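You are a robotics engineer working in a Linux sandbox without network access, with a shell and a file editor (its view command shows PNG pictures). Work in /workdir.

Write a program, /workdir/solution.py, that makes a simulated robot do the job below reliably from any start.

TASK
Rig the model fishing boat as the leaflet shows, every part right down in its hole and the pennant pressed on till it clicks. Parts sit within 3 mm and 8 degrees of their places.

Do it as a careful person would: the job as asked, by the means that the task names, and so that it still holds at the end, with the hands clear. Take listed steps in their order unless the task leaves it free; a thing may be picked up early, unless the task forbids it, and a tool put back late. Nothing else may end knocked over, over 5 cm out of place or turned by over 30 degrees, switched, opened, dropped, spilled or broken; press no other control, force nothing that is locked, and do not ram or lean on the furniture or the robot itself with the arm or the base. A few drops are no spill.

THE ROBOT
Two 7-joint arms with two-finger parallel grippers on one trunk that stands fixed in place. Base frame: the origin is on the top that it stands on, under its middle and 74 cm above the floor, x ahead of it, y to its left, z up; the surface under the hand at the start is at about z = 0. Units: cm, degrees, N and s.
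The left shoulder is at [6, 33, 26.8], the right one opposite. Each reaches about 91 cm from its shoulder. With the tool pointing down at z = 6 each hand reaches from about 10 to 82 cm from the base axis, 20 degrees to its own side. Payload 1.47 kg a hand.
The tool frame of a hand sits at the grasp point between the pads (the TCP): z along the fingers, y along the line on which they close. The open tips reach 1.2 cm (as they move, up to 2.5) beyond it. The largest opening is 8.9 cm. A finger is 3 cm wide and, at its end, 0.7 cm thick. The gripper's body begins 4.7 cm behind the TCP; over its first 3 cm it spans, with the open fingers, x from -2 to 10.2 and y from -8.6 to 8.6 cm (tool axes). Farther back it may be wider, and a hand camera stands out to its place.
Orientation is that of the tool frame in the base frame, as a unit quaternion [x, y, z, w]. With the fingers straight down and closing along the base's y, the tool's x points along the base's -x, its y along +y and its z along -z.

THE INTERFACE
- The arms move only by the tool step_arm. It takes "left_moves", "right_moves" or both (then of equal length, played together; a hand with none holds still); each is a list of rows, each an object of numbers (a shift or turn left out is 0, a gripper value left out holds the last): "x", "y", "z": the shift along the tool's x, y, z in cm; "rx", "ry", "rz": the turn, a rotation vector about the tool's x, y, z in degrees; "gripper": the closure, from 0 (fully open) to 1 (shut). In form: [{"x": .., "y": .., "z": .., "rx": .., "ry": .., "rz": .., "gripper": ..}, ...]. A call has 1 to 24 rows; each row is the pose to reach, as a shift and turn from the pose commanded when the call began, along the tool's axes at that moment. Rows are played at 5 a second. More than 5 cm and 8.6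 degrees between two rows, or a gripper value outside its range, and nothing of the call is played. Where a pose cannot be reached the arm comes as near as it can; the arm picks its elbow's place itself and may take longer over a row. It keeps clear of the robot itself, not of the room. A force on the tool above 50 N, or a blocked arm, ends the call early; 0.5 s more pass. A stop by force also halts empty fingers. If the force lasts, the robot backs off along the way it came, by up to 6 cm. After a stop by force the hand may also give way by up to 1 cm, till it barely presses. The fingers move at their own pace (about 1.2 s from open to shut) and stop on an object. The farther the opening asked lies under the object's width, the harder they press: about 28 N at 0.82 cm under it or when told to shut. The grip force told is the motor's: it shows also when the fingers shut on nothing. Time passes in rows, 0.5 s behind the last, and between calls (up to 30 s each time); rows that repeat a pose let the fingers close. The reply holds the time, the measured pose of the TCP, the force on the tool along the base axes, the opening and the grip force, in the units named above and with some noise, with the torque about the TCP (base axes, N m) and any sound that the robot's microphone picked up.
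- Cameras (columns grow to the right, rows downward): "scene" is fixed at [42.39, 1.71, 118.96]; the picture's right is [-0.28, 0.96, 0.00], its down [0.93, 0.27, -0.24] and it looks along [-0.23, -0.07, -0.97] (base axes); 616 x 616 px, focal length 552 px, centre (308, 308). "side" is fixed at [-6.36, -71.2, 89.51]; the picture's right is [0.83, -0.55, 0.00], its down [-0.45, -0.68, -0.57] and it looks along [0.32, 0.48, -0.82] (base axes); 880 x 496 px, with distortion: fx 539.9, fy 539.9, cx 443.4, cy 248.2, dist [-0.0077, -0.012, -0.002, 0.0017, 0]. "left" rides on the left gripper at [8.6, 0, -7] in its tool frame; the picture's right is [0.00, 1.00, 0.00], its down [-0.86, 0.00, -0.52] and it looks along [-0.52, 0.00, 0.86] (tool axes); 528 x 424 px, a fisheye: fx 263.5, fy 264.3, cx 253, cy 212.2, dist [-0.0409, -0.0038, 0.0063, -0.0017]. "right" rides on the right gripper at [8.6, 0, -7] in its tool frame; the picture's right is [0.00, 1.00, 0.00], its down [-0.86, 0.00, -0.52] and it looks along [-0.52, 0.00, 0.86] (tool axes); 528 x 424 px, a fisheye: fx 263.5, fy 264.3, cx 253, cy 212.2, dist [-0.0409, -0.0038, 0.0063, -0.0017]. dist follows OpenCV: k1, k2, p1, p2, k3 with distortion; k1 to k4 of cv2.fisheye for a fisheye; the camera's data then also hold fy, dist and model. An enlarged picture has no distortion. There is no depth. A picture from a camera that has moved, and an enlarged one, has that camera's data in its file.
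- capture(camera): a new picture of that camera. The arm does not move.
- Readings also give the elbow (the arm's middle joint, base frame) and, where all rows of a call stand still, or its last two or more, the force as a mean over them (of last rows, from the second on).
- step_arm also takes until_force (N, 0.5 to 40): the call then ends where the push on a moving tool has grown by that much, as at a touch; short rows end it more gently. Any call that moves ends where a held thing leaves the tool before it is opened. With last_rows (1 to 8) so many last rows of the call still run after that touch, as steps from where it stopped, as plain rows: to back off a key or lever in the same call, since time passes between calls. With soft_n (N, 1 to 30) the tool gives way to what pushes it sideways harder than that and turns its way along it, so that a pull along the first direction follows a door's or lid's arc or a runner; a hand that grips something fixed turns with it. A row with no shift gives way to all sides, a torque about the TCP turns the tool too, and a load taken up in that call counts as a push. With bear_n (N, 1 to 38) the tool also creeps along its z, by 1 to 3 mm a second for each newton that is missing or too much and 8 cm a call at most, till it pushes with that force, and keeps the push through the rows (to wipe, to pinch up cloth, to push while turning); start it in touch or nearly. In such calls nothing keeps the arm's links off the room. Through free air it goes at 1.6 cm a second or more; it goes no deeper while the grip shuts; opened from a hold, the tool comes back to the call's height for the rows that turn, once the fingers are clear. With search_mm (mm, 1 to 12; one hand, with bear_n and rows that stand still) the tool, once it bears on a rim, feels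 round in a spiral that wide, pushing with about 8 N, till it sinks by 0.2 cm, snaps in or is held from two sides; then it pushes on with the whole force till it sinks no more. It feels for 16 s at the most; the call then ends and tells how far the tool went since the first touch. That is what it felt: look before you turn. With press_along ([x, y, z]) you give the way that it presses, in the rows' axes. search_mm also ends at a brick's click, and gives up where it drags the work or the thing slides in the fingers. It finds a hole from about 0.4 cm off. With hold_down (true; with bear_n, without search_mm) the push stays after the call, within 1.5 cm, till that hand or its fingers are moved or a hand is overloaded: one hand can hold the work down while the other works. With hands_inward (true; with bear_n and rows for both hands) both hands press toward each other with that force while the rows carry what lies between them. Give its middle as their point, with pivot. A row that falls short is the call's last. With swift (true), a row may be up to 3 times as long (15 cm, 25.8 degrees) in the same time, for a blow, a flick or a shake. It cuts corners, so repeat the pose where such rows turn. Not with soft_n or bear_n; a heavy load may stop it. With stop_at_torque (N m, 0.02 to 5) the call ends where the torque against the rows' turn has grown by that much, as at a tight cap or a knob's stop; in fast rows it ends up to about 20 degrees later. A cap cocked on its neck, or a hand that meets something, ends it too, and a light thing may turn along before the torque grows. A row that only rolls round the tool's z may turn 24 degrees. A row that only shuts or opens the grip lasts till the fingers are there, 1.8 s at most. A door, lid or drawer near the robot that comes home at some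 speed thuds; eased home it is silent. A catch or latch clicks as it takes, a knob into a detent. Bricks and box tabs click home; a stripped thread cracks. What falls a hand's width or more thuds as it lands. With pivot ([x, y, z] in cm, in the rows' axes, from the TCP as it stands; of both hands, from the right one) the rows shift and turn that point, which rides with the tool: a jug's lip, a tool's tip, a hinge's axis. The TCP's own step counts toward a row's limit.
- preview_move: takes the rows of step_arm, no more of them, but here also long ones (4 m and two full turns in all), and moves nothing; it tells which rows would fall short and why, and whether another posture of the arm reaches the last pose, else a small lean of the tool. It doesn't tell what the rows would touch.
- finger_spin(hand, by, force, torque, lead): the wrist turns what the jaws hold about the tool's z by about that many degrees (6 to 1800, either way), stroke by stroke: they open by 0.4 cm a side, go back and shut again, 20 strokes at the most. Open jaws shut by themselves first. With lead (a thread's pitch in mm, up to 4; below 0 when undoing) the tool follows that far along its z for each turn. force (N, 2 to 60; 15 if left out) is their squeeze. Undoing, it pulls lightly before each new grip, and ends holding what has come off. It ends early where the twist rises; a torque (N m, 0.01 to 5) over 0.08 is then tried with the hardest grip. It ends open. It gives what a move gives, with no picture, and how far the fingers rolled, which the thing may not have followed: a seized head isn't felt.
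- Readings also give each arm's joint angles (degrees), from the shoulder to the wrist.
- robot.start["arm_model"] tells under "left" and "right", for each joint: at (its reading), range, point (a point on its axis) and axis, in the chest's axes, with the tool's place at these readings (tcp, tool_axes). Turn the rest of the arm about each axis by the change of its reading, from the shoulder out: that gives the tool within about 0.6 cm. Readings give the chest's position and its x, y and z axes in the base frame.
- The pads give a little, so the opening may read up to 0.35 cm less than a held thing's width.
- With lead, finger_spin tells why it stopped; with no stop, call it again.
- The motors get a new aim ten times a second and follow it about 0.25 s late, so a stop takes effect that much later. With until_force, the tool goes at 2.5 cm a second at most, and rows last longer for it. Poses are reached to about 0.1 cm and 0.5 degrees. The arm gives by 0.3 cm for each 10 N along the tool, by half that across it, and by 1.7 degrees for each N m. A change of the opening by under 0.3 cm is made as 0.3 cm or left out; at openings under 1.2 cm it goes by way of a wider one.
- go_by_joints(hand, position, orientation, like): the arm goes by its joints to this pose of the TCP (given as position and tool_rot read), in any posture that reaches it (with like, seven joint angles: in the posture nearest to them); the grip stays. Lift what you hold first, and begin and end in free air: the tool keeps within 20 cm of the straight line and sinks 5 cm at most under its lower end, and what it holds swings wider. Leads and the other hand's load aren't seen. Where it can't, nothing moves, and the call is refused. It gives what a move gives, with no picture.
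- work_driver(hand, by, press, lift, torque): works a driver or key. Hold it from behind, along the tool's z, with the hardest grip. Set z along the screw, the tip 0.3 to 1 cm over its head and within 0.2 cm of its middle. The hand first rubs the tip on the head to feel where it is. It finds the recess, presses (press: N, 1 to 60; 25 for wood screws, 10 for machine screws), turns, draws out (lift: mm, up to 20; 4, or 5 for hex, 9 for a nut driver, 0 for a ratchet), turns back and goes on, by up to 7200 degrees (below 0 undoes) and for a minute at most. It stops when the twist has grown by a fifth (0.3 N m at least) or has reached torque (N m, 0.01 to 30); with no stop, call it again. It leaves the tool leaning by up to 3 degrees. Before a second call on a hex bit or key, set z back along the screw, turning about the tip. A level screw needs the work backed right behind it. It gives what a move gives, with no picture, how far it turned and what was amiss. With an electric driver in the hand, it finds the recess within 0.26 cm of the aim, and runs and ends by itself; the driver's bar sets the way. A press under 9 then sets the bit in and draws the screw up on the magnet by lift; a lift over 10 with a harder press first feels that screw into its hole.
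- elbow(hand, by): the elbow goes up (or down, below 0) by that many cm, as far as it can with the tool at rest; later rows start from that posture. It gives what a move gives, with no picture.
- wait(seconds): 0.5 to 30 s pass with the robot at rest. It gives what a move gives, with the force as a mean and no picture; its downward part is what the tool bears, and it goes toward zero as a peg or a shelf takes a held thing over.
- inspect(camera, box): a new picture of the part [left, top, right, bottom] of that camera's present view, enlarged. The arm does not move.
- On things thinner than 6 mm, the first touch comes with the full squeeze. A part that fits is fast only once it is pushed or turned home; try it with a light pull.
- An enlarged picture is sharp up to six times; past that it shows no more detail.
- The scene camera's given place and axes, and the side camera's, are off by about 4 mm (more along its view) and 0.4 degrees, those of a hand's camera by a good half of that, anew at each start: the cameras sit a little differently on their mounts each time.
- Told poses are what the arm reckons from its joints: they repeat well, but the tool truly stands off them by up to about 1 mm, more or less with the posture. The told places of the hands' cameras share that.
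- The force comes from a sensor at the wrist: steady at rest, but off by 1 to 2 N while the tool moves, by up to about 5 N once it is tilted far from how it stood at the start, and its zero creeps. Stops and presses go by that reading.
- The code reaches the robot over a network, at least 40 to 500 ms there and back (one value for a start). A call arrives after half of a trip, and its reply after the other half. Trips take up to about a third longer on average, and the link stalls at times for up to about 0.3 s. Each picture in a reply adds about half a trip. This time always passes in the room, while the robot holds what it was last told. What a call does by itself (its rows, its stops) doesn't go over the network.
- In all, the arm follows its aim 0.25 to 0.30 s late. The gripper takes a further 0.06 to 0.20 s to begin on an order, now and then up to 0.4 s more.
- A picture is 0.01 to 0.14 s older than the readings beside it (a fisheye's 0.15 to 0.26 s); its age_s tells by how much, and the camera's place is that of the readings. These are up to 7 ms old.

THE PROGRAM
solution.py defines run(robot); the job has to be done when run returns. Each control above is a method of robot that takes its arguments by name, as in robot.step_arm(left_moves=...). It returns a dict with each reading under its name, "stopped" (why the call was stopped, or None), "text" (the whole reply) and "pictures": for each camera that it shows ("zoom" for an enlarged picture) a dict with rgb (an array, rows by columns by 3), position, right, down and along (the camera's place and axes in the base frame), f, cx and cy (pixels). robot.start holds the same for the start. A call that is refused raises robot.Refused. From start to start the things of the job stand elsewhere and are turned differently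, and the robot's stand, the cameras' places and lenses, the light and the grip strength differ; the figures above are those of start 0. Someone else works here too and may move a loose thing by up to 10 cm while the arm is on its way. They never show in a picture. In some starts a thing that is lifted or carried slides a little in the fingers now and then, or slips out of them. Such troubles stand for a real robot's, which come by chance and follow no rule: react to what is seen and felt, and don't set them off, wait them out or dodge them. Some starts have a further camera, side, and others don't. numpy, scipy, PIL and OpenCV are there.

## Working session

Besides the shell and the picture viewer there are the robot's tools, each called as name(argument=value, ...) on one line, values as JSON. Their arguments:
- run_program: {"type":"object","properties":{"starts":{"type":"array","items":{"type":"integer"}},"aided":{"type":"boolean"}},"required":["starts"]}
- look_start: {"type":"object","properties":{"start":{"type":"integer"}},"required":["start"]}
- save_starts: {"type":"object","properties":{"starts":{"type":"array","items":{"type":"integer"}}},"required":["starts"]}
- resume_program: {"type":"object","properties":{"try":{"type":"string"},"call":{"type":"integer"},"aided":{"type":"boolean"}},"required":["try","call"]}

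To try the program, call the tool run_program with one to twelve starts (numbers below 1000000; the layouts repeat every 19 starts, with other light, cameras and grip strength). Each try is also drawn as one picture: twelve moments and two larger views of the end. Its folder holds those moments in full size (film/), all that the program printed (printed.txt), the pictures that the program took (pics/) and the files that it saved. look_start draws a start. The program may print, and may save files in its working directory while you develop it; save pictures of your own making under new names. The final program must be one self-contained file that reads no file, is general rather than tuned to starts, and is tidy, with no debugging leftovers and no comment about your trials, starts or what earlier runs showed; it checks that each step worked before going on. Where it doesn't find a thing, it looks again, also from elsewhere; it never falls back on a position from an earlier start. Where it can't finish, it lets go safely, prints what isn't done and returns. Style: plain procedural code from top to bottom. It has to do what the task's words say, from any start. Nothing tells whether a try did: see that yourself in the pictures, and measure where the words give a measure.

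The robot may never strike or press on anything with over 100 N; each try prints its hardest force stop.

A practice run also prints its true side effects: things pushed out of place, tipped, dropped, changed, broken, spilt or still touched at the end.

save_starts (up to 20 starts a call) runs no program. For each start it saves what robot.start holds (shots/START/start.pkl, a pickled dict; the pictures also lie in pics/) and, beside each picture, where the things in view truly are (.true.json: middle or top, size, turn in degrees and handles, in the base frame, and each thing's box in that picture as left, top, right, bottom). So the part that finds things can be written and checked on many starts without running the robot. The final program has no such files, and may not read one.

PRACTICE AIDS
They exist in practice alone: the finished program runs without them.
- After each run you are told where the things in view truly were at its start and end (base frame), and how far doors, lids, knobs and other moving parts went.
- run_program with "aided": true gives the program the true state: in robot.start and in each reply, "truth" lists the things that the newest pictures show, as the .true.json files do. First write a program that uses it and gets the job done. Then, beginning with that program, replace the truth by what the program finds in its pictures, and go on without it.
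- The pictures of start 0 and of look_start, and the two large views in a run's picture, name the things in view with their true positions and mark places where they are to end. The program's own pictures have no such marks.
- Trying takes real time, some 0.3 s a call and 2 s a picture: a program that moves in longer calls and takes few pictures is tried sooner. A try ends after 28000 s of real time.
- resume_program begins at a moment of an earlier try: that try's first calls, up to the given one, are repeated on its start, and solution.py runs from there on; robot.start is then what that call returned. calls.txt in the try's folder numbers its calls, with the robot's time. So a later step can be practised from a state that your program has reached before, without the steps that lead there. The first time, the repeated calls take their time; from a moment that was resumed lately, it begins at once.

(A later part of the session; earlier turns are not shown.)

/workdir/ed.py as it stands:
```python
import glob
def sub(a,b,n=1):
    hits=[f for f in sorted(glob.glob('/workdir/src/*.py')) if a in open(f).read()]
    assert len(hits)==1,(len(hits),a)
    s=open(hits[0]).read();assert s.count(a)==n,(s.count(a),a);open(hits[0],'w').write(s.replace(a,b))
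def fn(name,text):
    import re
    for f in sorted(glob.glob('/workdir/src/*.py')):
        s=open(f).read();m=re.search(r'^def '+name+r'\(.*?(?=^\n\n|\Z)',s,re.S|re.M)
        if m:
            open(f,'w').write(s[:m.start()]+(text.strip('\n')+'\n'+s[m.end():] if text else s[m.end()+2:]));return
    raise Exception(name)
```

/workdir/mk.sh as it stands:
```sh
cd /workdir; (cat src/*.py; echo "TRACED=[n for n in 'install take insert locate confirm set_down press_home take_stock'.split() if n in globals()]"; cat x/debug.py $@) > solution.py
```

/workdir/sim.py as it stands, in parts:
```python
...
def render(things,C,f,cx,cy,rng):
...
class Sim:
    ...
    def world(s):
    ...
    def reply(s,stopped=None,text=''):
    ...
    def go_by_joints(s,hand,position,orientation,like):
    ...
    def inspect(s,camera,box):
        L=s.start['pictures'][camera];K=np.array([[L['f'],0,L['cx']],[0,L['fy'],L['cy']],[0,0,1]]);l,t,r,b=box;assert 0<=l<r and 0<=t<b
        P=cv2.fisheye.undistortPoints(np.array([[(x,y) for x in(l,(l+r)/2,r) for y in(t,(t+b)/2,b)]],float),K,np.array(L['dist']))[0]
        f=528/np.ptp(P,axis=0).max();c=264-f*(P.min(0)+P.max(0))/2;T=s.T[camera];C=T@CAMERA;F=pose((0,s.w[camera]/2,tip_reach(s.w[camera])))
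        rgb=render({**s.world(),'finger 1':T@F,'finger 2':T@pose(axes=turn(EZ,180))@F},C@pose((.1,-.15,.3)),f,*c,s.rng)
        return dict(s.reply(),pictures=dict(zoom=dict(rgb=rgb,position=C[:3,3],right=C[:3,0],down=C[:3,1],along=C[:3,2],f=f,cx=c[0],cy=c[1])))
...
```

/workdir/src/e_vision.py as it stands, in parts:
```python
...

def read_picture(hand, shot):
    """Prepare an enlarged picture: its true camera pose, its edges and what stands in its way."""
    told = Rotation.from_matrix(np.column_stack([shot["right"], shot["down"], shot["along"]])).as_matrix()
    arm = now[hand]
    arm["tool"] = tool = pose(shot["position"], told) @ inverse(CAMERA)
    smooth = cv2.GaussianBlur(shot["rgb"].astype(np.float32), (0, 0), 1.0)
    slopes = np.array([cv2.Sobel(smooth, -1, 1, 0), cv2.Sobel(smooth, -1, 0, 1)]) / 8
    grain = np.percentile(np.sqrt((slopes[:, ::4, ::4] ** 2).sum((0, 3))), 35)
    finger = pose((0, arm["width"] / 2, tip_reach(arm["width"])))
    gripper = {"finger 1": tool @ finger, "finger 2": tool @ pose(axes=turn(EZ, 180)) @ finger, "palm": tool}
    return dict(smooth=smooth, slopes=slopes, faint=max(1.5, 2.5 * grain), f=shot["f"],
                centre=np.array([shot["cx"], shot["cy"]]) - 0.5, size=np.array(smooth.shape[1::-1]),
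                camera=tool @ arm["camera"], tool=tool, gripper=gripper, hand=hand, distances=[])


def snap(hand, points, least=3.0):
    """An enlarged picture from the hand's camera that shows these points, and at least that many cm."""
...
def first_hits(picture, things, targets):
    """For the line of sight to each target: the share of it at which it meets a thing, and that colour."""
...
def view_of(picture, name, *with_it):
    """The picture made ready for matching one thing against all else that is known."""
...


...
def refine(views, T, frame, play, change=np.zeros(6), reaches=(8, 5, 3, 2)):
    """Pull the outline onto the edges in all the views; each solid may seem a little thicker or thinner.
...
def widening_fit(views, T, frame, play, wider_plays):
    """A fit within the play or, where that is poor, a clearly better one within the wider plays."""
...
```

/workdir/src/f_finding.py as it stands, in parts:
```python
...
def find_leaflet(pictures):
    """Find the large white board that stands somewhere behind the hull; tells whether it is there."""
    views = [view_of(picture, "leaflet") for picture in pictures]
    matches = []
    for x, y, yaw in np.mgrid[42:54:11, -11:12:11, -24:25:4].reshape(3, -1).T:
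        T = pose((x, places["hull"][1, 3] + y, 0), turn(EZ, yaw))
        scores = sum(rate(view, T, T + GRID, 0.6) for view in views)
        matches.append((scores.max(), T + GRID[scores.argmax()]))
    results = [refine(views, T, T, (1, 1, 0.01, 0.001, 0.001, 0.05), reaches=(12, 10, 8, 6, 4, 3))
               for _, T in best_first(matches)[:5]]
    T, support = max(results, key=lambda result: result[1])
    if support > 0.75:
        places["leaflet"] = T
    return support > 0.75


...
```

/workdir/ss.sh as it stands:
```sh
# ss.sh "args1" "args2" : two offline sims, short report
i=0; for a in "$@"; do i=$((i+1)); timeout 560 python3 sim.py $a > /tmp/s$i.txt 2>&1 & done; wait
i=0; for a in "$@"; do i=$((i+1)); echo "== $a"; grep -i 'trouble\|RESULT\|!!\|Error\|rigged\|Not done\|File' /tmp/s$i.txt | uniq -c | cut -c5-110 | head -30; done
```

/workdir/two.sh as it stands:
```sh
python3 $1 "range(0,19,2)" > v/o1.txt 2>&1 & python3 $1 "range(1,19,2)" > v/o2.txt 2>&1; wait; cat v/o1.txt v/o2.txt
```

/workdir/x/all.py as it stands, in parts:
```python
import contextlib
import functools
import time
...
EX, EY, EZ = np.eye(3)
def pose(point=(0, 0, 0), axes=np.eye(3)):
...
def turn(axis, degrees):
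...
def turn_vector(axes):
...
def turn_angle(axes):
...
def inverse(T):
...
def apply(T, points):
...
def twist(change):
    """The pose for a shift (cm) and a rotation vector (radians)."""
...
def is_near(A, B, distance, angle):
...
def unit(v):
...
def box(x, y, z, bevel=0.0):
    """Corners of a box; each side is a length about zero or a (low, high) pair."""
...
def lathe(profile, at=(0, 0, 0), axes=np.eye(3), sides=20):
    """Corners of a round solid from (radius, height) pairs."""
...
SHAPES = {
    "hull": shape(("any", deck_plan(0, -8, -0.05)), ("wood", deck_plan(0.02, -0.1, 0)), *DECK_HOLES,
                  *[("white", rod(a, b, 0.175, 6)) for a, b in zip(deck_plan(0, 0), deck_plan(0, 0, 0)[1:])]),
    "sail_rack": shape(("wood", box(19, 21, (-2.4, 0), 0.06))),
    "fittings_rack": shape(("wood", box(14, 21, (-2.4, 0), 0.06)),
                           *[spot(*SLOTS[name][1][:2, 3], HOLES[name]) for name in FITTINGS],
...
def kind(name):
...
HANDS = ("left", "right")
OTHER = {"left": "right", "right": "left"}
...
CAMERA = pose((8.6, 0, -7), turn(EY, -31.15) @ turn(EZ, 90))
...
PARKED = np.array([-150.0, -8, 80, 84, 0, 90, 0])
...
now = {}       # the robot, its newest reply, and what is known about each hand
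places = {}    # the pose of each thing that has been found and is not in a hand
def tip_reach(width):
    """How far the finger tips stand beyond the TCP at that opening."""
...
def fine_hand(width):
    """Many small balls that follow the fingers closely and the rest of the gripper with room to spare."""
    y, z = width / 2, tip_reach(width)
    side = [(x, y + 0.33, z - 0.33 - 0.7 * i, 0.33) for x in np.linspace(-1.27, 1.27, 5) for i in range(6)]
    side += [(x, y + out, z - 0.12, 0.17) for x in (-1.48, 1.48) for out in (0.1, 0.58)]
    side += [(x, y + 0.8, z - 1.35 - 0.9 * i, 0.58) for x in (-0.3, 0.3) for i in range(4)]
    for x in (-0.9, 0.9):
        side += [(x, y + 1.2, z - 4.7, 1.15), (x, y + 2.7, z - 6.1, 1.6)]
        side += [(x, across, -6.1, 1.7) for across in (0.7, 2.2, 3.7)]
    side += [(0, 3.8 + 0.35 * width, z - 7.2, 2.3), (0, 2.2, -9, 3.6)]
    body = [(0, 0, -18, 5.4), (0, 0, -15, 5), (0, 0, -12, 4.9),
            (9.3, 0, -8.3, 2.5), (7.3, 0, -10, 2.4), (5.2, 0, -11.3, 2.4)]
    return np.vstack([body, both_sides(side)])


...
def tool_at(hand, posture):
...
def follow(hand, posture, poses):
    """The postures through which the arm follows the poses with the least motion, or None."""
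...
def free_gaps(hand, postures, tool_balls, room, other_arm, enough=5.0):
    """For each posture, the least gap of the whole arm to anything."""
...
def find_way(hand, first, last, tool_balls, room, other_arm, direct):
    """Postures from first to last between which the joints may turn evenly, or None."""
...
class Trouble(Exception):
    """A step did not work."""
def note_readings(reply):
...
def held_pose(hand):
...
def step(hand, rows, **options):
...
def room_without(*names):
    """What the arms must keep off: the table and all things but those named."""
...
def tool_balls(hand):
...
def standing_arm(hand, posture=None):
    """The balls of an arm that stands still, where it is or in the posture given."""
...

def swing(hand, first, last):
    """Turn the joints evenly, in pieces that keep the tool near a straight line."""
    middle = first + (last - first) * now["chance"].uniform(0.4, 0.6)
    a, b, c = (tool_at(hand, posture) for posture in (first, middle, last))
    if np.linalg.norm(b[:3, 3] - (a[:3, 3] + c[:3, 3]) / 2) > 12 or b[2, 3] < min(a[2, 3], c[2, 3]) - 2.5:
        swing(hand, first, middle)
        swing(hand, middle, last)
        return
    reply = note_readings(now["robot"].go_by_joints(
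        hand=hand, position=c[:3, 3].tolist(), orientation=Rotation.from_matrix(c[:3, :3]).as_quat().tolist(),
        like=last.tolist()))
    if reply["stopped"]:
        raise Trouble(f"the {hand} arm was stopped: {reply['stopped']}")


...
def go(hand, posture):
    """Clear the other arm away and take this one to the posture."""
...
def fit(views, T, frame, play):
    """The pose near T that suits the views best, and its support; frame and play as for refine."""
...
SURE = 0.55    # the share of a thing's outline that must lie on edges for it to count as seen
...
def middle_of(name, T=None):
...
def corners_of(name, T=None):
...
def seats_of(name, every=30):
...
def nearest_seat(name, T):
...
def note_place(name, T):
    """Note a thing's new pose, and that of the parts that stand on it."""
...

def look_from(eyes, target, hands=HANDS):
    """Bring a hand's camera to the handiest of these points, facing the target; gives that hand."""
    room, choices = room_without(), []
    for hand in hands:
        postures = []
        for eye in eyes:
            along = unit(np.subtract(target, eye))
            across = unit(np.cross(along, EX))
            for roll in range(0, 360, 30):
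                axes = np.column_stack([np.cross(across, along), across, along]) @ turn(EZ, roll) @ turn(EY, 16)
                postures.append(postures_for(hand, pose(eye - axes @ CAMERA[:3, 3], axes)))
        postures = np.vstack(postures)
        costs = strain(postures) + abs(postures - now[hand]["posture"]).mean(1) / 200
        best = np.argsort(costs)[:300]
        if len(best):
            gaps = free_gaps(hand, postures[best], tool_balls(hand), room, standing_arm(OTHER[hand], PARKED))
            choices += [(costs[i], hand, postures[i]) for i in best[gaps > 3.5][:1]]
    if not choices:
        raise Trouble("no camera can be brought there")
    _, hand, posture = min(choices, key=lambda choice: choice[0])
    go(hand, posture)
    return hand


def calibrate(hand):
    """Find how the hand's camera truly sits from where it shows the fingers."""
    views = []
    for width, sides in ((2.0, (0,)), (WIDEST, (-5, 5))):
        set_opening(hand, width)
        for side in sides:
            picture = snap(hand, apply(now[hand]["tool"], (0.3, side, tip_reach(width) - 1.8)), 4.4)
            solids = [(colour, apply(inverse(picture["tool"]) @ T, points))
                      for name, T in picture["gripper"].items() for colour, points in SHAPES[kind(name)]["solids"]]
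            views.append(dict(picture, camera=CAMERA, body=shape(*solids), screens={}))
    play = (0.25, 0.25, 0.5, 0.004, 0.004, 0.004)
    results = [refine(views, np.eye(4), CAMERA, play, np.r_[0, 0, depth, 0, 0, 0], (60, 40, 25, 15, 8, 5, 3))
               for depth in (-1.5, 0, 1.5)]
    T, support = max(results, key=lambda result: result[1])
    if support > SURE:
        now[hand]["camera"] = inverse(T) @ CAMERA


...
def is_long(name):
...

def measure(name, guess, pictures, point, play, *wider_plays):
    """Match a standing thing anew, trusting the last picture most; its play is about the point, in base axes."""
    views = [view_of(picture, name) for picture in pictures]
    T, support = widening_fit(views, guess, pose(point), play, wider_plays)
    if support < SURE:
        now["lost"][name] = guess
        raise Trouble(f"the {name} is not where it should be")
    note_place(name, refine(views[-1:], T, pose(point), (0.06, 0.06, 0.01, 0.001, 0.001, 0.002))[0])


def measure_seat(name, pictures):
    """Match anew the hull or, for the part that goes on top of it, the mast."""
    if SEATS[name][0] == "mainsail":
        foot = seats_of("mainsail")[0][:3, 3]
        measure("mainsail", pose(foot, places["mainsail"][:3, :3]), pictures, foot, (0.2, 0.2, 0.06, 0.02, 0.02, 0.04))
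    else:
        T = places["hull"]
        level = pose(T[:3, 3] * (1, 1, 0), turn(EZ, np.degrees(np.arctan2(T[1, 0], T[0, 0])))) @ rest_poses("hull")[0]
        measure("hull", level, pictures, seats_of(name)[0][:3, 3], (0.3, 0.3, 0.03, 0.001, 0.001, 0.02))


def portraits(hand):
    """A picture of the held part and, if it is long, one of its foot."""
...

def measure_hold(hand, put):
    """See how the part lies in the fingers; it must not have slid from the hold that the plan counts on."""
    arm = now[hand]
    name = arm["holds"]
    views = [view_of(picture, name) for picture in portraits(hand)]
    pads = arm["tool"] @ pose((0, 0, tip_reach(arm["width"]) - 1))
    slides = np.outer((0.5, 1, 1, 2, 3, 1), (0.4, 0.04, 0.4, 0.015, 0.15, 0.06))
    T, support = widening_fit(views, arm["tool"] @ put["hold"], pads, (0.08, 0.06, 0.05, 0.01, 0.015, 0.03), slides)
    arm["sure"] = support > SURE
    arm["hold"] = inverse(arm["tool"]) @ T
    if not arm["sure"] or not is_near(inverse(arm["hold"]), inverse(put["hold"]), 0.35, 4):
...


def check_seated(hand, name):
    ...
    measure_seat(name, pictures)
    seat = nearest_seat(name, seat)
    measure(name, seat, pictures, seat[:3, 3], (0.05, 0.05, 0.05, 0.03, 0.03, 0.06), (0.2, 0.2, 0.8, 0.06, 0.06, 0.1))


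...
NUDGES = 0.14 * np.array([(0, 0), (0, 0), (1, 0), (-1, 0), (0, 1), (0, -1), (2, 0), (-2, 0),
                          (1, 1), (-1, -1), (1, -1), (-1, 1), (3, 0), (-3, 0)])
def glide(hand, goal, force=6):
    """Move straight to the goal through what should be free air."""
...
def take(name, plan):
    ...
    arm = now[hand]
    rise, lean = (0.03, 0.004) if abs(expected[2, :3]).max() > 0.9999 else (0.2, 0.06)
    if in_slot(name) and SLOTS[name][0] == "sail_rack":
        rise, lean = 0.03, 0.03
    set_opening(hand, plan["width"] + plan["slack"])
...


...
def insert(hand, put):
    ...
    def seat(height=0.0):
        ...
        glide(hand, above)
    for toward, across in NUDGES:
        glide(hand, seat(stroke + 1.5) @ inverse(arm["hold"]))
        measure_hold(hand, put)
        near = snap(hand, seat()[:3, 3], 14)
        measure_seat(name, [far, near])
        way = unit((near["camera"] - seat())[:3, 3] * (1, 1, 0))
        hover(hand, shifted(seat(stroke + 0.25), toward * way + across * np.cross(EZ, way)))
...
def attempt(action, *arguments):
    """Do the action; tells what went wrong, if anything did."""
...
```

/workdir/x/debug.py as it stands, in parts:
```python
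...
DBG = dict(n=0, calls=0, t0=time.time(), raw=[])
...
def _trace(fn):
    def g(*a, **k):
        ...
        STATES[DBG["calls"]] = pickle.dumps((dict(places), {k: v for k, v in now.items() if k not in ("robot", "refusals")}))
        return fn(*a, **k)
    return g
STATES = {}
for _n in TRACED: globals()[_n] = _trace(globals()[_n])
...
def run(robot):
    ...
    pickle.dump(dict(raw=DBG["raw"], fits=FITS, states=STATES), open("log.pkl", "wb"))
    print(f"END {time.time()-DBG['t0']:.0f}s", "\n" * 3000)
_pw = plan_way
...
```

```bash
cd /workdir && python3 - <<'EOF'
from ed import *
sub('np.mgrid[42:54:11, -11:12:11, -24:25:4]','np.mgrid[42:54:11, -16:18:11, -20:25:4]')
fn('move','''
def play(hand, poses, **options):
    """Move the tool through the poses, one in each row."""
    ways = inverse(now[hand]["tool"]) @ np.array(poses)
    rows = np.hstack([ways[:, :3, 3], turn_vector(ways[:, :3, :3])]).tolist()
    return step(hand, [dict(zip(("x", "y", "z", "rx", "ry", "rz"), row)) for row in rows], **options)


def move(hand, goal, stride=2.5, **options):
    """Move the tool straight to the goal, by at most a stride in each row."""
    way = inverse(now[hand]["tool"]) @ goal
    count = int(np.clip(np.ceil(max(np.linalg.norm(way[:3, 3]) / stride, turn_angle(way) / 6)), 1, 24))
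    change = np.r_[way[:3, 3], np.radians(turn_vector(way[:3, :3]))]
    return play(hand, [now[hand]["tool"] @ twist(change * (i + 1) / count) for i in range(count)], **options)
''')
fn('travel','''
def trace(hand, posture, room, other_arm):
    """Lead the tool some way toward where that posture has it, if the arm can follow it freely."""
    arm, poses = now[hand], [now[hand]["tool"]]
    for between in np.linspace(arm["posture"], posture, 200):
        if not is_near(tool_at(hand, between), poses[-1], 3, 5):
            poses.append(tool_at(hand, between))
    poses = [*poses, tool_at(hand, posture)][:25]
    postures = follow(hand, arm["posture"], poses)
    if postures is not None:
        gaps = free_gaps(hand, postures, tool_balls(hand), room, other_arm)
        if gaps.min() > min(1, gaps[0] - 0.3):
            check_arrival(hand, play(hand, poses[1:]))


def travel(hand, posture):
    """Take the arm to that posture by a free way; where the robot refuses one, in rows or by another."""
    arm, room, other_arm = now[hand], room_without(), standing_arm(OTHER[hand])
    for refusals in range(10):
        there = is_near(arm["tool"], tool_at(hand, posture), 0.7, 1)
        if there and abs(arm["posture"] - posture).max() < 1 + 8 * refusals:
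            return
        way = find_way(hand, arm["posture"], posture, tool_balls(hand), room, other_arm, refusals % 3 < 2)
        if way is None:
            break
        try:
            for first, last in zip(way, way[1:]):
                swing(hand, first, last)
            return
        except now["robot"].Refused:
            trace(hand, last, room, other_arm)
    raise Trouble(f"the {hand} arm finds no way")
''')
sub('''    reply = note_readings(now["robot"].go_by_joints(
        hand=hand, position=c[:3, 3].tolist(), orientation=Rotation.from_matrix(c[:3, :3]).as_quat().tolist(),
        like=last.tolist()))
    if reply["stopped"]:
        raise Trouble(f"the {hand} arm was stopped: {reply['stopped']}")
''','''    check_arrival(hand, note_readings(now["robot"].go_by_joints(
        hand=hand, position=c[:3, 3].tolist(), orientation=Rotation.from_matrix(c[:3, :3]).as_quat().tolist(),
        like=last.tolist())))
''')
sub('''def swing(hand, first, last):''','''def check_arrival(hand, reply):
    if reply["stopped"]:
        raise Trouble(f"the {hand} arm was stopped: {reply['stopped']}")


def swing(hand, first, last):''')
sub('import contextlib\n','')
sub('side += [(x, across, -6.1, 1.7) for across in (0.7, 2.2, 3.7)]','side += [(x, across, -6.1, 2.25) for across in (0.7, 2.2, 3.7)]')
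EOF
cat v/o1.txt v/o2.txt | head -30; sh two.sh tp.py
```

```text
  #1 t2 step l [40.28, 22.71, 40.0] F[0, 0, 0] w8.87   
  #2 t3 step r [44.36, -13.16, 40.0] F[0, 0, 0] w8.87   
> take_stock [0s]
  #3 t4 go_b l [24.74, 77.48, 44.66] F[0, 0, 0] w8.87   
  #4 t5 go_b r [35.17, -20.49, 45.9] F[0, 0, 0] w8.87   
  #5 t6 step r [35.17, -20.49, 45.9] F[0, 0, 0] w2.0   
  #7 t8 step r [35.17, -20.49, 45.9] F[0, 0, 0] w8.87   
  #11 t12 go_b r [28.83, -50.49, 45.9] F[0, 0, 0] w8.87   
  #13 t14 go_b r [24.74, -77.5, 44.66] F[0, 0, 0] w8.87   
  #14 t15 go_b l [26.51, 41.83, 45.9] F[0, 0, 0] w8.87   
  #15 t16 step l [26.51, 41.83, 45.9] F[0, 0, 0] w2.0   
  #17 t18 step l [26.51, 41.83, 45.9] F[0, 0, 0] w8.87   
  #21 t22 go_b l [26.51, 18.17, 45.9] F[0, 0, 0] w8.87   
  #23 t24 go_b l [28.83, 69.51, 45.9] F[0, 0, 0] w8.87   
  search hull [3, 4, 8, 9, 10] [(1.25, [23.9, 11.1, 4.1], 1.0), (0.45, [30.8, 47.0, 4.1], 1.0), (0.43, [22.1, 44.3, 4.1], 1.0)]
  search fittings_rack [3, 4, 8, 9, 10] [(1.33, [30.6, -26.0, 1.7], 1.0), (0.82, [28.2, 48.3, 1.6], 1.0), (0.77, [23.4, 47.2, 1.6], 1.0)]
  search sail_rack [3, 4, 8, 9, 10] [(1.22, [26.9, 46.1, 1.2], 1.0), (-0.01, [43.3, -15.9, 1.2], 1.0), (-0.05, [42.9, -25.8, 1.2], 1.0)]
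  search bottle [3, 4, 8, 9, 10] [(1.33, [21.8, -39.4, 8.3], 1.0), (1.32, [30.5, -39.5, 8.3], 1.0), (1.3, [39.2, -39.1, 8.3], 1.0)]
  search deckhouse [3, 4, 8, 9, 10] [(1.21, [32.7, -11.3, 1.9], 1.0), (0.14, [17.7, -17.0, 1.7], 0.1)]
  search hatch [3, 4, 8, 9, 10] [(1.05, [47.9, -20.7, 1.3], 1.0), (-0.01, [25.6, -13.0, 1.9], 0.4)]
  search windlass [3, 4, 8, 9, 10] [(1.1, [25.1, -12.8, 1.6], 1.0), (0.31, [17.7, -14.5, 1.8], -0.2)]
  search cask [3, 4, 8, 9, 10] [(0.97, [18.2, -15.0, 1.8], 1.0), (0.0, [31.6, 47.8, 0.9], 0.0)]
> install rudder [27s]
  PLAN rudder left 3.6 lean 0 0 w 3.4 tcp [-1.1  -0.    2.99] x [-0. -1. -0.] to [36.72 19.45  8.  ]
> take rudder [28s]
  #25 t26 step l [28.83, 69.51, 45.9] F[0, 0, 0] w5.2   
  #26 t27 go_b l [39.74, 72.26, 60.12] F[0, 0, 0] w5.2   
  #27 t28 go_b l [15.47, 54.65, 26.01] F[0, 0, 0] w5.2   
  #28 t29 go_b l [17.2, 45.7, 16.0] F[0, 0, 0] w5.2   
  fit0 rudder p[11] sup 0.92 d [-0.01  0.01  0.  ] r [-0. -0. -0.]
L0 | rudd r 2.7 0/0 w3.4 | penn l 2.6 15/15 w1.29 13s
L2 | wind r 3.8 0/0 w3.3 12s
L4 | rudd r 3.3 15/15 w3.4 | deckhouse NONE 0s 12s
L6 | hatc l 5.2 0/0 w3.6 14s
L8 | rudd r 3.1 45/45 w1.2 11s
L10 | jib l 7.5 90/90 w0.2 14s
L12 13s
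L14 | rudd l 3.2 15/15 w3.4 | cask NONE 1s 10s
L16 11s
L18 | rudd l 2.9 15/15 w3.4 14s
L1 | rudd l 3.7 15/15 w3.4 | deck l 4.2 10/75 w4 10s
L3 | rudd r 2.7 0/0 w3.4 | till r 2.9 0/0 w1.8 18s
L5 | rudd l 2.7 15/15 w3.4 | deckhouse NONE 0s 14s
L7 | rudd l 3.6 0/0 w3.4 13s
L9 | rudd l 2.6 0/0 w3.4 10s
L11 | rudd l 3.1 15/15 w3.4 14s
L13 | rudd l 2.7 0/0 w3.4 14s
L15 | rudd l 2.9 15/15 w3.4 14s
L17 13s
```

```bash
cd /workdir && python3 - <<'EOF'
from ed import *
sub('''    finger = pose((0, arm["width"] / 2, tip_reach(arm["width"])))
    gripper = {"finger 1": tool @ finger, "finger 2": tool @ pose(axes=turn(EZ, 180)) @ finger, "palm": tool}
''','')
sub('''                camera=tool @ arm["camera"], tool=tool, gripper=gripper, hand=hand, distances=[])''',
'''                camera=tool @ arm["camera"], tool=tool, hand=hand, distances=[],
                gripper={**gripper_poses("left"), **gripper_poses("right")})''')
sub('''def read_picture(hand, shot):''','''def gripper_poses(hand):
    tool, width = now[hand]["tool"], now[hand]["width"]
    finger = pose((0, width / 2, tip_reach(width) - 0.1))
    return {f"finger {hand} 1": tool @ finger, f"finger {hand} 2": tool @ pose(axes=turn(EZ, 180)) @ finger,
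            f"palm {hand}": tool}


def read_picture(hand, shot):''')
sub('''for name, T in picture["gripper"].items() for colour''','''for name, T in gripper_poses(hand).items() for colour''')
fn('park','''
def is_parked(hand):
    return abs(now[hand]["posture"] - PARKED).max() < 10


def park(hand):
    if not is_parked(hand):
        travel(hand, PARKED)
''')
sub('''def look_from(eyes, target, hands=HANDS):
    """Bring a hand's camera to the handiest of these points, facing the target; gives that hand."""''',
'''def look_from(eyes, target, hands=HANDS, alone=True):
    """Bring a hand's camera to the handiest of these points, facing the target; gives that hand."""''')
sub('''            gaps = free_gaps(hand, postures[best], tool_balls(hand), room, standing_arm(OTHER[hand], PARKED))
''','''            other_arm = standing_arm(OTHER[hand], PARKED) if alone else standing_arm(OTHER[hand]) + (0, 0, 0, 4)
            gaps = free_gaps(hand, postures[best], tool_balls(hand), room, other_arm)
''')
sub('''    _, hand, posture = min(choices, key=lambda choice: choice[0])
    go(hand, posture)
    return hand''','''    _, hand, posture = min(choices, key=lambda choice: choice[0])
    if alone:
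        park(OTHER[hand])
    travel(hand, posture)
    return hand''')
fn('measure','''
def measure(name, guess, pictures, point, play, *wider_plays):
    """Match a standing thing anew, trusting the last picture most; its play is about the point, in base axes."""
    views = [view_of(picture, name) for picture in pictures]
    T, support = widening_fit(views, guess, pose(point), play, wider_plays)
    if support < SURE:
        now["lost"][name] = guess
        raise Trouble(f"the {name} is not where it should be")
    note_place(name, refine(views[-1:], T, pose(point), (0.06, 0.06, 0.01, 0.001, 0.001, 0.002))[0])
''')
sub('seats_of(name)[0][:3, 3], (0.3, 0.3, 0.03, 0.001, 0.001, 0.02))','seats_of(name)[0][:3, 3], (0.3, 0.3, 0.12, 0.001, 0.001, 0.02))')
sub('(0.2, 0.2, 0.06, 0.02, 0.02, 0.04))','(0.2, 0.2, 0.1, 0.02, 0.02, 0.04))')
sub('rise, lean = (0.03, 0.004) if','rise, lean = (0.08, 0.004) if')
sub('rise, lean = 0.03, 0.03','rise, lean = 0.08, 0.03')
fn('measure_hold','''
def bring_helper(hand, name, T):
    """Bring the other hand's camera to where it shows much of the part at T, and not as this hand's does."""
    body, target = SHAPES[kind(name)], middle_of(name, T)
    ways = lathe([(0.92, 0.4), (0.75, 0.66)], sides=12)
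    ways = ways[ways @ unit((now[hand]["tool"] @ CAMERA - T)[:3, 3]) < 0.65]
    eyes = target + (27 + body["radius"]) * ways
    dots, normals = apply(T, body["dots"][:300]), body["dot_normals"][:300] @ T[:3, :3].T
    things = {**places, **gripper_poses(hand)}
    shown = np.array([(normals @ way).clip(0) @ (first_hits(dict(camera=pose(eye)), things, dots)[0] > 0.99)
                      for eye, way in zip(eyes, ways)])
    for share in (0.7, 0.35):
        if is_parked(OTHER[hand]):
            attempt(look_from, eyes[shown >= share * shown.max()], target, [OTHER[hand]], False)


def side_pictures(hand, name, T):
    """The part at T as the other hand sees it, if that stands by, squared with where it shows the boat."""
    if is_parked(OTHER[hand]):
        return []
    mark, point = "mainsail" if name == "pennant" else "hull", seats_of(name)[0][:3, 3]
    picture = snap(OTHER[hand], np.vstack([corners_of(name, T), point + box(12, 12, (-3, 0))]))
    seen, support = fit([view_of(picture, mark)], places[mark], pose(point), (0.25, 0.25, 0.25, 0.003, 0.003, 0.003))
    picture["camera"] = places[mark] @ inverse(seen) @ picture["camera"]
    return [picture] if support > SURE else []


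def measure_hold(hand, put):
    """See how the part lies in the fingers; it must not have slid from the hold that the plan counts on."""
    arm = now[hand]
    name = arm["holds"]
    views = [view_of(picture, name) for picture in portraits(hand) + side_pictures(hand, name, held_pose(hand))]
    pads = arm["tool"] @ pose((0, 0, tip_reach(arm["width"]) - 1))
    slides = np.outer((0.7, 1, 1, 2, 3, 1), (0.4, 0.04, 0.4, 0.015, 0.15, 0.06))
    T, support = widening_fit(views, arm["tool"] @ put["hold"], pads, (0.2, 0.06, 0.2, 0.01, 0.02, 0.03), slides)
    arm["sure"] = support > SURE
    arm["hold"] = inverse(arm["tool"]) @ T
    if not arm["sure"] or not is_near(inverse(arm["hold"]), inverse(put["hold"]), 0.4, 4):
        raise Trouble(f"the {name} has slid in the fingers")
''')
sub('''    seat = nearest_seat(name, seat)
    measure(name''','''    seat = nearest_seat(name, seat)
    pictures += side_pictures(hand, name, seat)
    measure(name''')
sub('''    for toward, across in NUDGES:
        glide(hand, seat(stroke + 1.5) @ inverse(arm["hold"]))
        measure_hold(hand, put)
        near = snap(hand, seat()[:3, 3], 14)
        measure_seat(name, [far, near])
''','''    for tries, (toward, across) in enumerate(NUDGES):
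        glide(hand, seat(stroke + 1.5) @ inverse(arm["hold"]))
        if tries == (0 if is_long(name) else 1):
            bring_helper(hand, name, held_pose(hand))
        near = snap(hand, seat()[:3, 3], 14)
        measure_seat(name, [snap(hand, seat()[:3, 3], 28) if tries else far, near])
        measure_hold(hand, put)
''')
EOF
grep -n "gripper\"\]\|'gripper'\]" *.py x/*.py src/*.py | grep -v '^solution\|x/all' | cut -c1-140
```

```text
sim.py:116:            if 'gripper' in r:s.grip(h,8.87*(1-r['gripper']))
x/base0.py:13:    if g is not None:d['gripper']=g
x/c1.py:6:        p=picture(L,i);solids=[(c,apply(inverse(p["tool"])@T,P)) for n,T in p["gripper"].items() for c,P in SHAPES[kind(n)]["solid
x/c1.py:17:    T,s=max(R,key=lambda r:r[1]);o+=[V[0].get('hand'),(inverse(CAMERA)@inverse(T)@CAMERA)[:3,3],round(s,2),[round(2*float((invers
src/e_vision.py:69:    things = {**places, **picture["gripper"]}
```

```bash
cd /workdir && python3 - <<'EOF'
s=open('sim.py').read()
s=s.replace("rgb=render({**s.world(),'finger 1':T@F,'finger 2':T@pose(axes=turn(EZ,180))@F},","rgb=render({**s.world(),**{f'finger {h} {a}':s.T[h]@pose(axes=turn(EZ,a))@pose((0,s.w[h]/2,tip_reach(s.w[h])-.1)) for h in HANDS for a in(0,180)},'palm':s.T[dev.OTHER[camera]]},")
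open('sim.py','w').write(s)
EOF
sh mk.sh; sh ss.sh "7 only=jib,pole,pennant slide=jib" "4 only=mizzen,mainsail,jib"; python3 sm.py /tmp/s1.txt -v;python3 sm.py /tmp/s2.txt -v
```

```text
== 7 only=jib,pole,pennant slide=jib
  1   !!SLID
  1 Trouble: no camera can be brought there.
  1 The boat is rigged.
  1 RESULT 7 missing [] bumps 0 calls 198
== 4 only=mizzen,mainsail,jib
  1 Not done: pole 1, pole 2, pennant.
  1 RESULT 4 missing [] bumps 0 calls 160
#2 jib [0s]
  search hull [3, 4, 8, 9, 10] [(1.08, [23.9, 11.1, 4.1], 1.0), (0.55, [27.4, 13.2, 4.1], 1.0), (0.43, [20.0, 9.2, 4.1], 1.0)]
  search fittings_rack [3, 4, 8, 9, 10] [(1.35, [30.6, -25.9, 1.7], 1.0), (-0.03, [30.3, 3.1, 1.7], 1.0), (-0.05, [29.0, 8.0, 1.7], 1.0)]
  search sail_rack [3, 4, 8, 9, 10] [(1.27, [26.9, 46.1, 1.2], 1.0), (-0.01, [26.7, 0.4, 1.2], 1.0)]
  search hull [11, 12, 13, 14, 15] [(1.08, [23.9, 11.1, 4.1], 1.0), (0.56, [27.3, 13.3, 4.1], 1.0), (0.43, [18.6, 8.6, 4.1], 1.0)]
  search fittings_rack [11, 12, 13, 14, 15] [(1.34, [30.6, -26.0, 1.7], 1.0), (0.08, [27.0, 21.5, 1.7], 1.0), (0.03, [24.8, 14.7, 1.7], 1.0)]
  search sail_rack [11, 12, 13, 14, 15] [(1.27, [26.9, 46.1, 1.2], 1.0), (0.07, [25.6, 21.6, 1.2], 1.0), (0.0, [20.8, 21.4, 1.2], 1.0)]
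  search hull [16, 17, 18, 19, 20] [(1.08, [23.9, 11.1, 4.1], 1.0), (0.43, [18.6, 8.6, 4.1], 1.0), (0.36, [28.3, 13.9, 4.1], 1.0)]
  search fittings_rack [16, 17, 18, 19, 20] [(1.34, [30.6, -26.0, 1.7], 1.0), (0.07, [27.1, 20.1, 1.7], 1.0), (0.03, [25.5, 13.9, 1.7], 1.0)]
  search sail_rack [16, 17, 18, 19, 20] [(1.27, [26.9, 46.1, 1.2], 1.0), (0.0, [20.8, 21.4, 1.2], 1.0), (0.0, [26.1, 22.0, 1.2], 1.0)]
  search hull [21, 22, 23, 24, 25] [(1.08, [23.9, 11.1, 4.1], 1.0), (0.44, [18.6, 8.6, 4.1], 1.0), (0.36, [28.3, 13.9, 4.1], 1.0)]
  search fittings_rack [21, 22, 23, 24, 25] [(1.34, [30.6, -26.0, 1.7], 1.0), (0.24, [26.7, 15.5, 1.7], 1.0), (0.0, [19.4, 20.1, 1.6], 1.0)]
  search sail_rack [21, 22, 23, 24, 25] [(1.27, [26.9, 46.1, 1.2], 1.0), (0.03, [25.0, 0.7, 1.2], 1.0), (0.0, [25.5, 21.6, 1.2], 1.0)] [left 0.9 lean 0 0 w 0.2] 0:jib.95 1:jib.94
 #72   !!SLID 2:jib.84 4:hul.92 5:hul.94 6:hul.89 7:jib.93 <-.00,-.00,-.01> 8:hul.92 9:jib.95 10:hul.88 11:hul.92 12:jib.95 SEAT -.01,.00,-.02 r-0,0,0
#92 pole 1 [67s] [left 0.7 lean 15 15 w 0.72] 13:pol.89 14:pol.90 15:pol.90 16:hul.97
 #112 Trouble: no camera can be brought there. 17:hul.97 18:hul.96 19:pol.81 <-.00,-.00,.00> 21:hul.94 22:pol.86 23:hul.96 24:hul.94 25:pol.87 SEAT .01,.00,-.01 r0,0,-0
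#126 pole 2 [84s] [left 0.7 lean 15 15 w 0.72] 26:pol.89 27:pol.89 28:pol.88 29:hul.96 30:hul.97 31:hul.89 32:pol.84 <.00,.00,-.01> 34:hul.90 35:pol.87 36:hul.97 37:hul.90 38:pol.89 SEAT .00,.00,-.01 r-0,0,0
#158 pennant [100s] [left 1.4 lean 30 30 w 1.29] 39:pen.99 40:pen.99 41:pen.96 42:mai.84 43:mai.82 44:pen.94 <.00,-.00,.00> 45:pen.89 46:mai.84 47:pen.87 SEAT -.02,.00,-.00 r-0,-0,0 press_home 48:pen.92 #192!heard: snap'] 49:mai.83 50:pen.82 SEAT -.02,-.00,.02 r-0,-0,-0
 #197 The boat is rigged.
 #197 END 112s
 #197 RESULT 7 missing [] bumps 0 calls 198
#2 mizzen [0s]
  search hull [3, 4, 8, 9, 10] [(1.11, [31.3, 1.4, 4.1], 1.0), (0.57, [31.7, -3.0, 4.1], 1.0), (0.46, [31.4, -7.9, 4.1], 1.0)]
  search fittings_rack [3, 4, 8, 9, 10] [(1.35, [33.7, -32.3, 1.7], 1.0), (0.14, [44.0, -29.0, 1.6], 1.0), (0.02, [37.3, -29.7, 1.7], 1.0)]
  search sail_rack [3, 4, 8, 9, 10] [(1.2, [31.1, 35.9, 1.2], 1.0), (0.43, [26.4, 37.9, 1.2], 1.0), (0.2, [29.0, 30.9, 1.2], 1.0)]
  search hull [11, 12, 13, 14, 15] [(1.11, [31.3, 1.4, 4.1], 1.0), (0.52, [31.7, -3.3, 4.1], 1.0), (0.47, [31.4, -8.0, 4.1], 1.0)]
  search fittings_rack [11, 12, 13, 14, 15] [(1.36, [33.7, -32.2, 1.7], 1.0), (0.12, [43.2, -29.0, 1.6], 1.0), (0.01, [37.4, -29.6, 1.7], 1.0)]
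  search sail_rack [11, 12, 13, 14, 15] [(1.21, [31.1, 35.9, 1.2], 1.0), (0.44, [27.2, 37.4, 1.2], 1.0), (-0.09, [37.7, 27.4, 1.2], 1.0)]
  search hull [16, 17, 18, 19, 20] [(1.11, [31.3, 1.4, 4.1], 1.0), (0.54, [31.7, -3.2, 4.1], 1.0), (0.47, [31.4, -8.0, 4.1], 1.0)]
  search fittings_rack [16, 17, 18, 19, 20] [(1.36, [33.7, -32.2, 1.7], 1.0), (0.13, [43.2, -28.9, 1.6], 1.0), (0.01, [37.4, -29.6, 1.7], 1.0)]
  search sail_rack [16, 17, 18, 19, 20] [(1.2, [31.1, 35.9, 1.2], 1.0), (0.46, [27.0, 37.5, 1.2], 1.0), (-0.09, [37.7, 27.5, 1.2], 1.0)]
  search hull [21, 22, 23, 24, 25] [(1.11, [31.3, 1.4, 4.1], 1.0), (0.52, [31.7, -3.4, 4.1], 1.0), (0.46, [31.4, -7.9, 4.1], 1.0)]
  search fittings_rack [21, 22, 23, 24, 25] [(1.36, [33.7, -32.2, 1.7], 1.0), (0.07, [43.3, -29.1, 1.6], 1.0), (0.01, [37.6, -29.7, 1.7], 1.0)]
  search sail_rack [21, 22, 23, 24, 25] [(1.2, [31.1, 35.9, 1.2], 1.0), (0.44, [27.2, 37.4, 1.2], 1.0), (-0.11, [37.7, 27.4, 1.2], 1.0)] [right 1.0 lean 28 30 w 0.7] 0:miz.94 1:miz.86 2:miz.77 4:hul.93 5:hul.94 6:hul.92 7:miz.86 <.00,.00,-.01> 9:hul.92 10:miz.85 12:hul.96 13:hul.91 14:miz.88 SEAT .02,-.01,.00 r-0,-0,-0
#94 mainsail [68s] [left 0.4 lean 13 15 w 0.88] 15:mai.85 16:mai.82 17:mai.77 19:hul.94 20:hul.94 21:hul.93 22:mai.84 <-.00,-.00,-.03> 24:hul.93 25:mai.87 26:hul.91 27:hul.93 28:mai.85 SEAT .01,.00,-.00 r-0,-0,0
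#124 jib [85s] [left 0.8 lean 0 0 w 0.2] 30:jib.94 31:jib.94 32:jib.83 34:hul.90 35:hul.94 36:hul.93 37:jib.92 <-.00,.00,-.02> 38:hul.94 39:jib.94 40:hul.90 41:hul.93 42:jib.93 SEAT -.00,-.00,-.02 r-0,0,0
 #159 Not done: pole 1, pole 2, pennant.
 #159 END 99s
 #159 RESULT 4 missing [] bumps 0 calls 160
```

```bash
cd /workdir && python3 - <<'EOF'
s=open('x/debug.py').read()
s=s.replace('''        return fn(*a, **k)
    return g
STATES''','''        if time.process_time() > CPU_LIMIT: raise RuntimeError("cpu limit")
        return fn(*a, **k)
    return g
CPU_LIMIT = 800
STATES''').replace('''print(f"END {time.time()-DBG['t0']:.0f}s",''','''print(f"END {time.time()-DBG['t0']:.0f}s cpu {time.process_time():.0f}",''')
open('x/debug.py','w').write(s)
EOF
sh mk.sh
```

```text
(no output)
```

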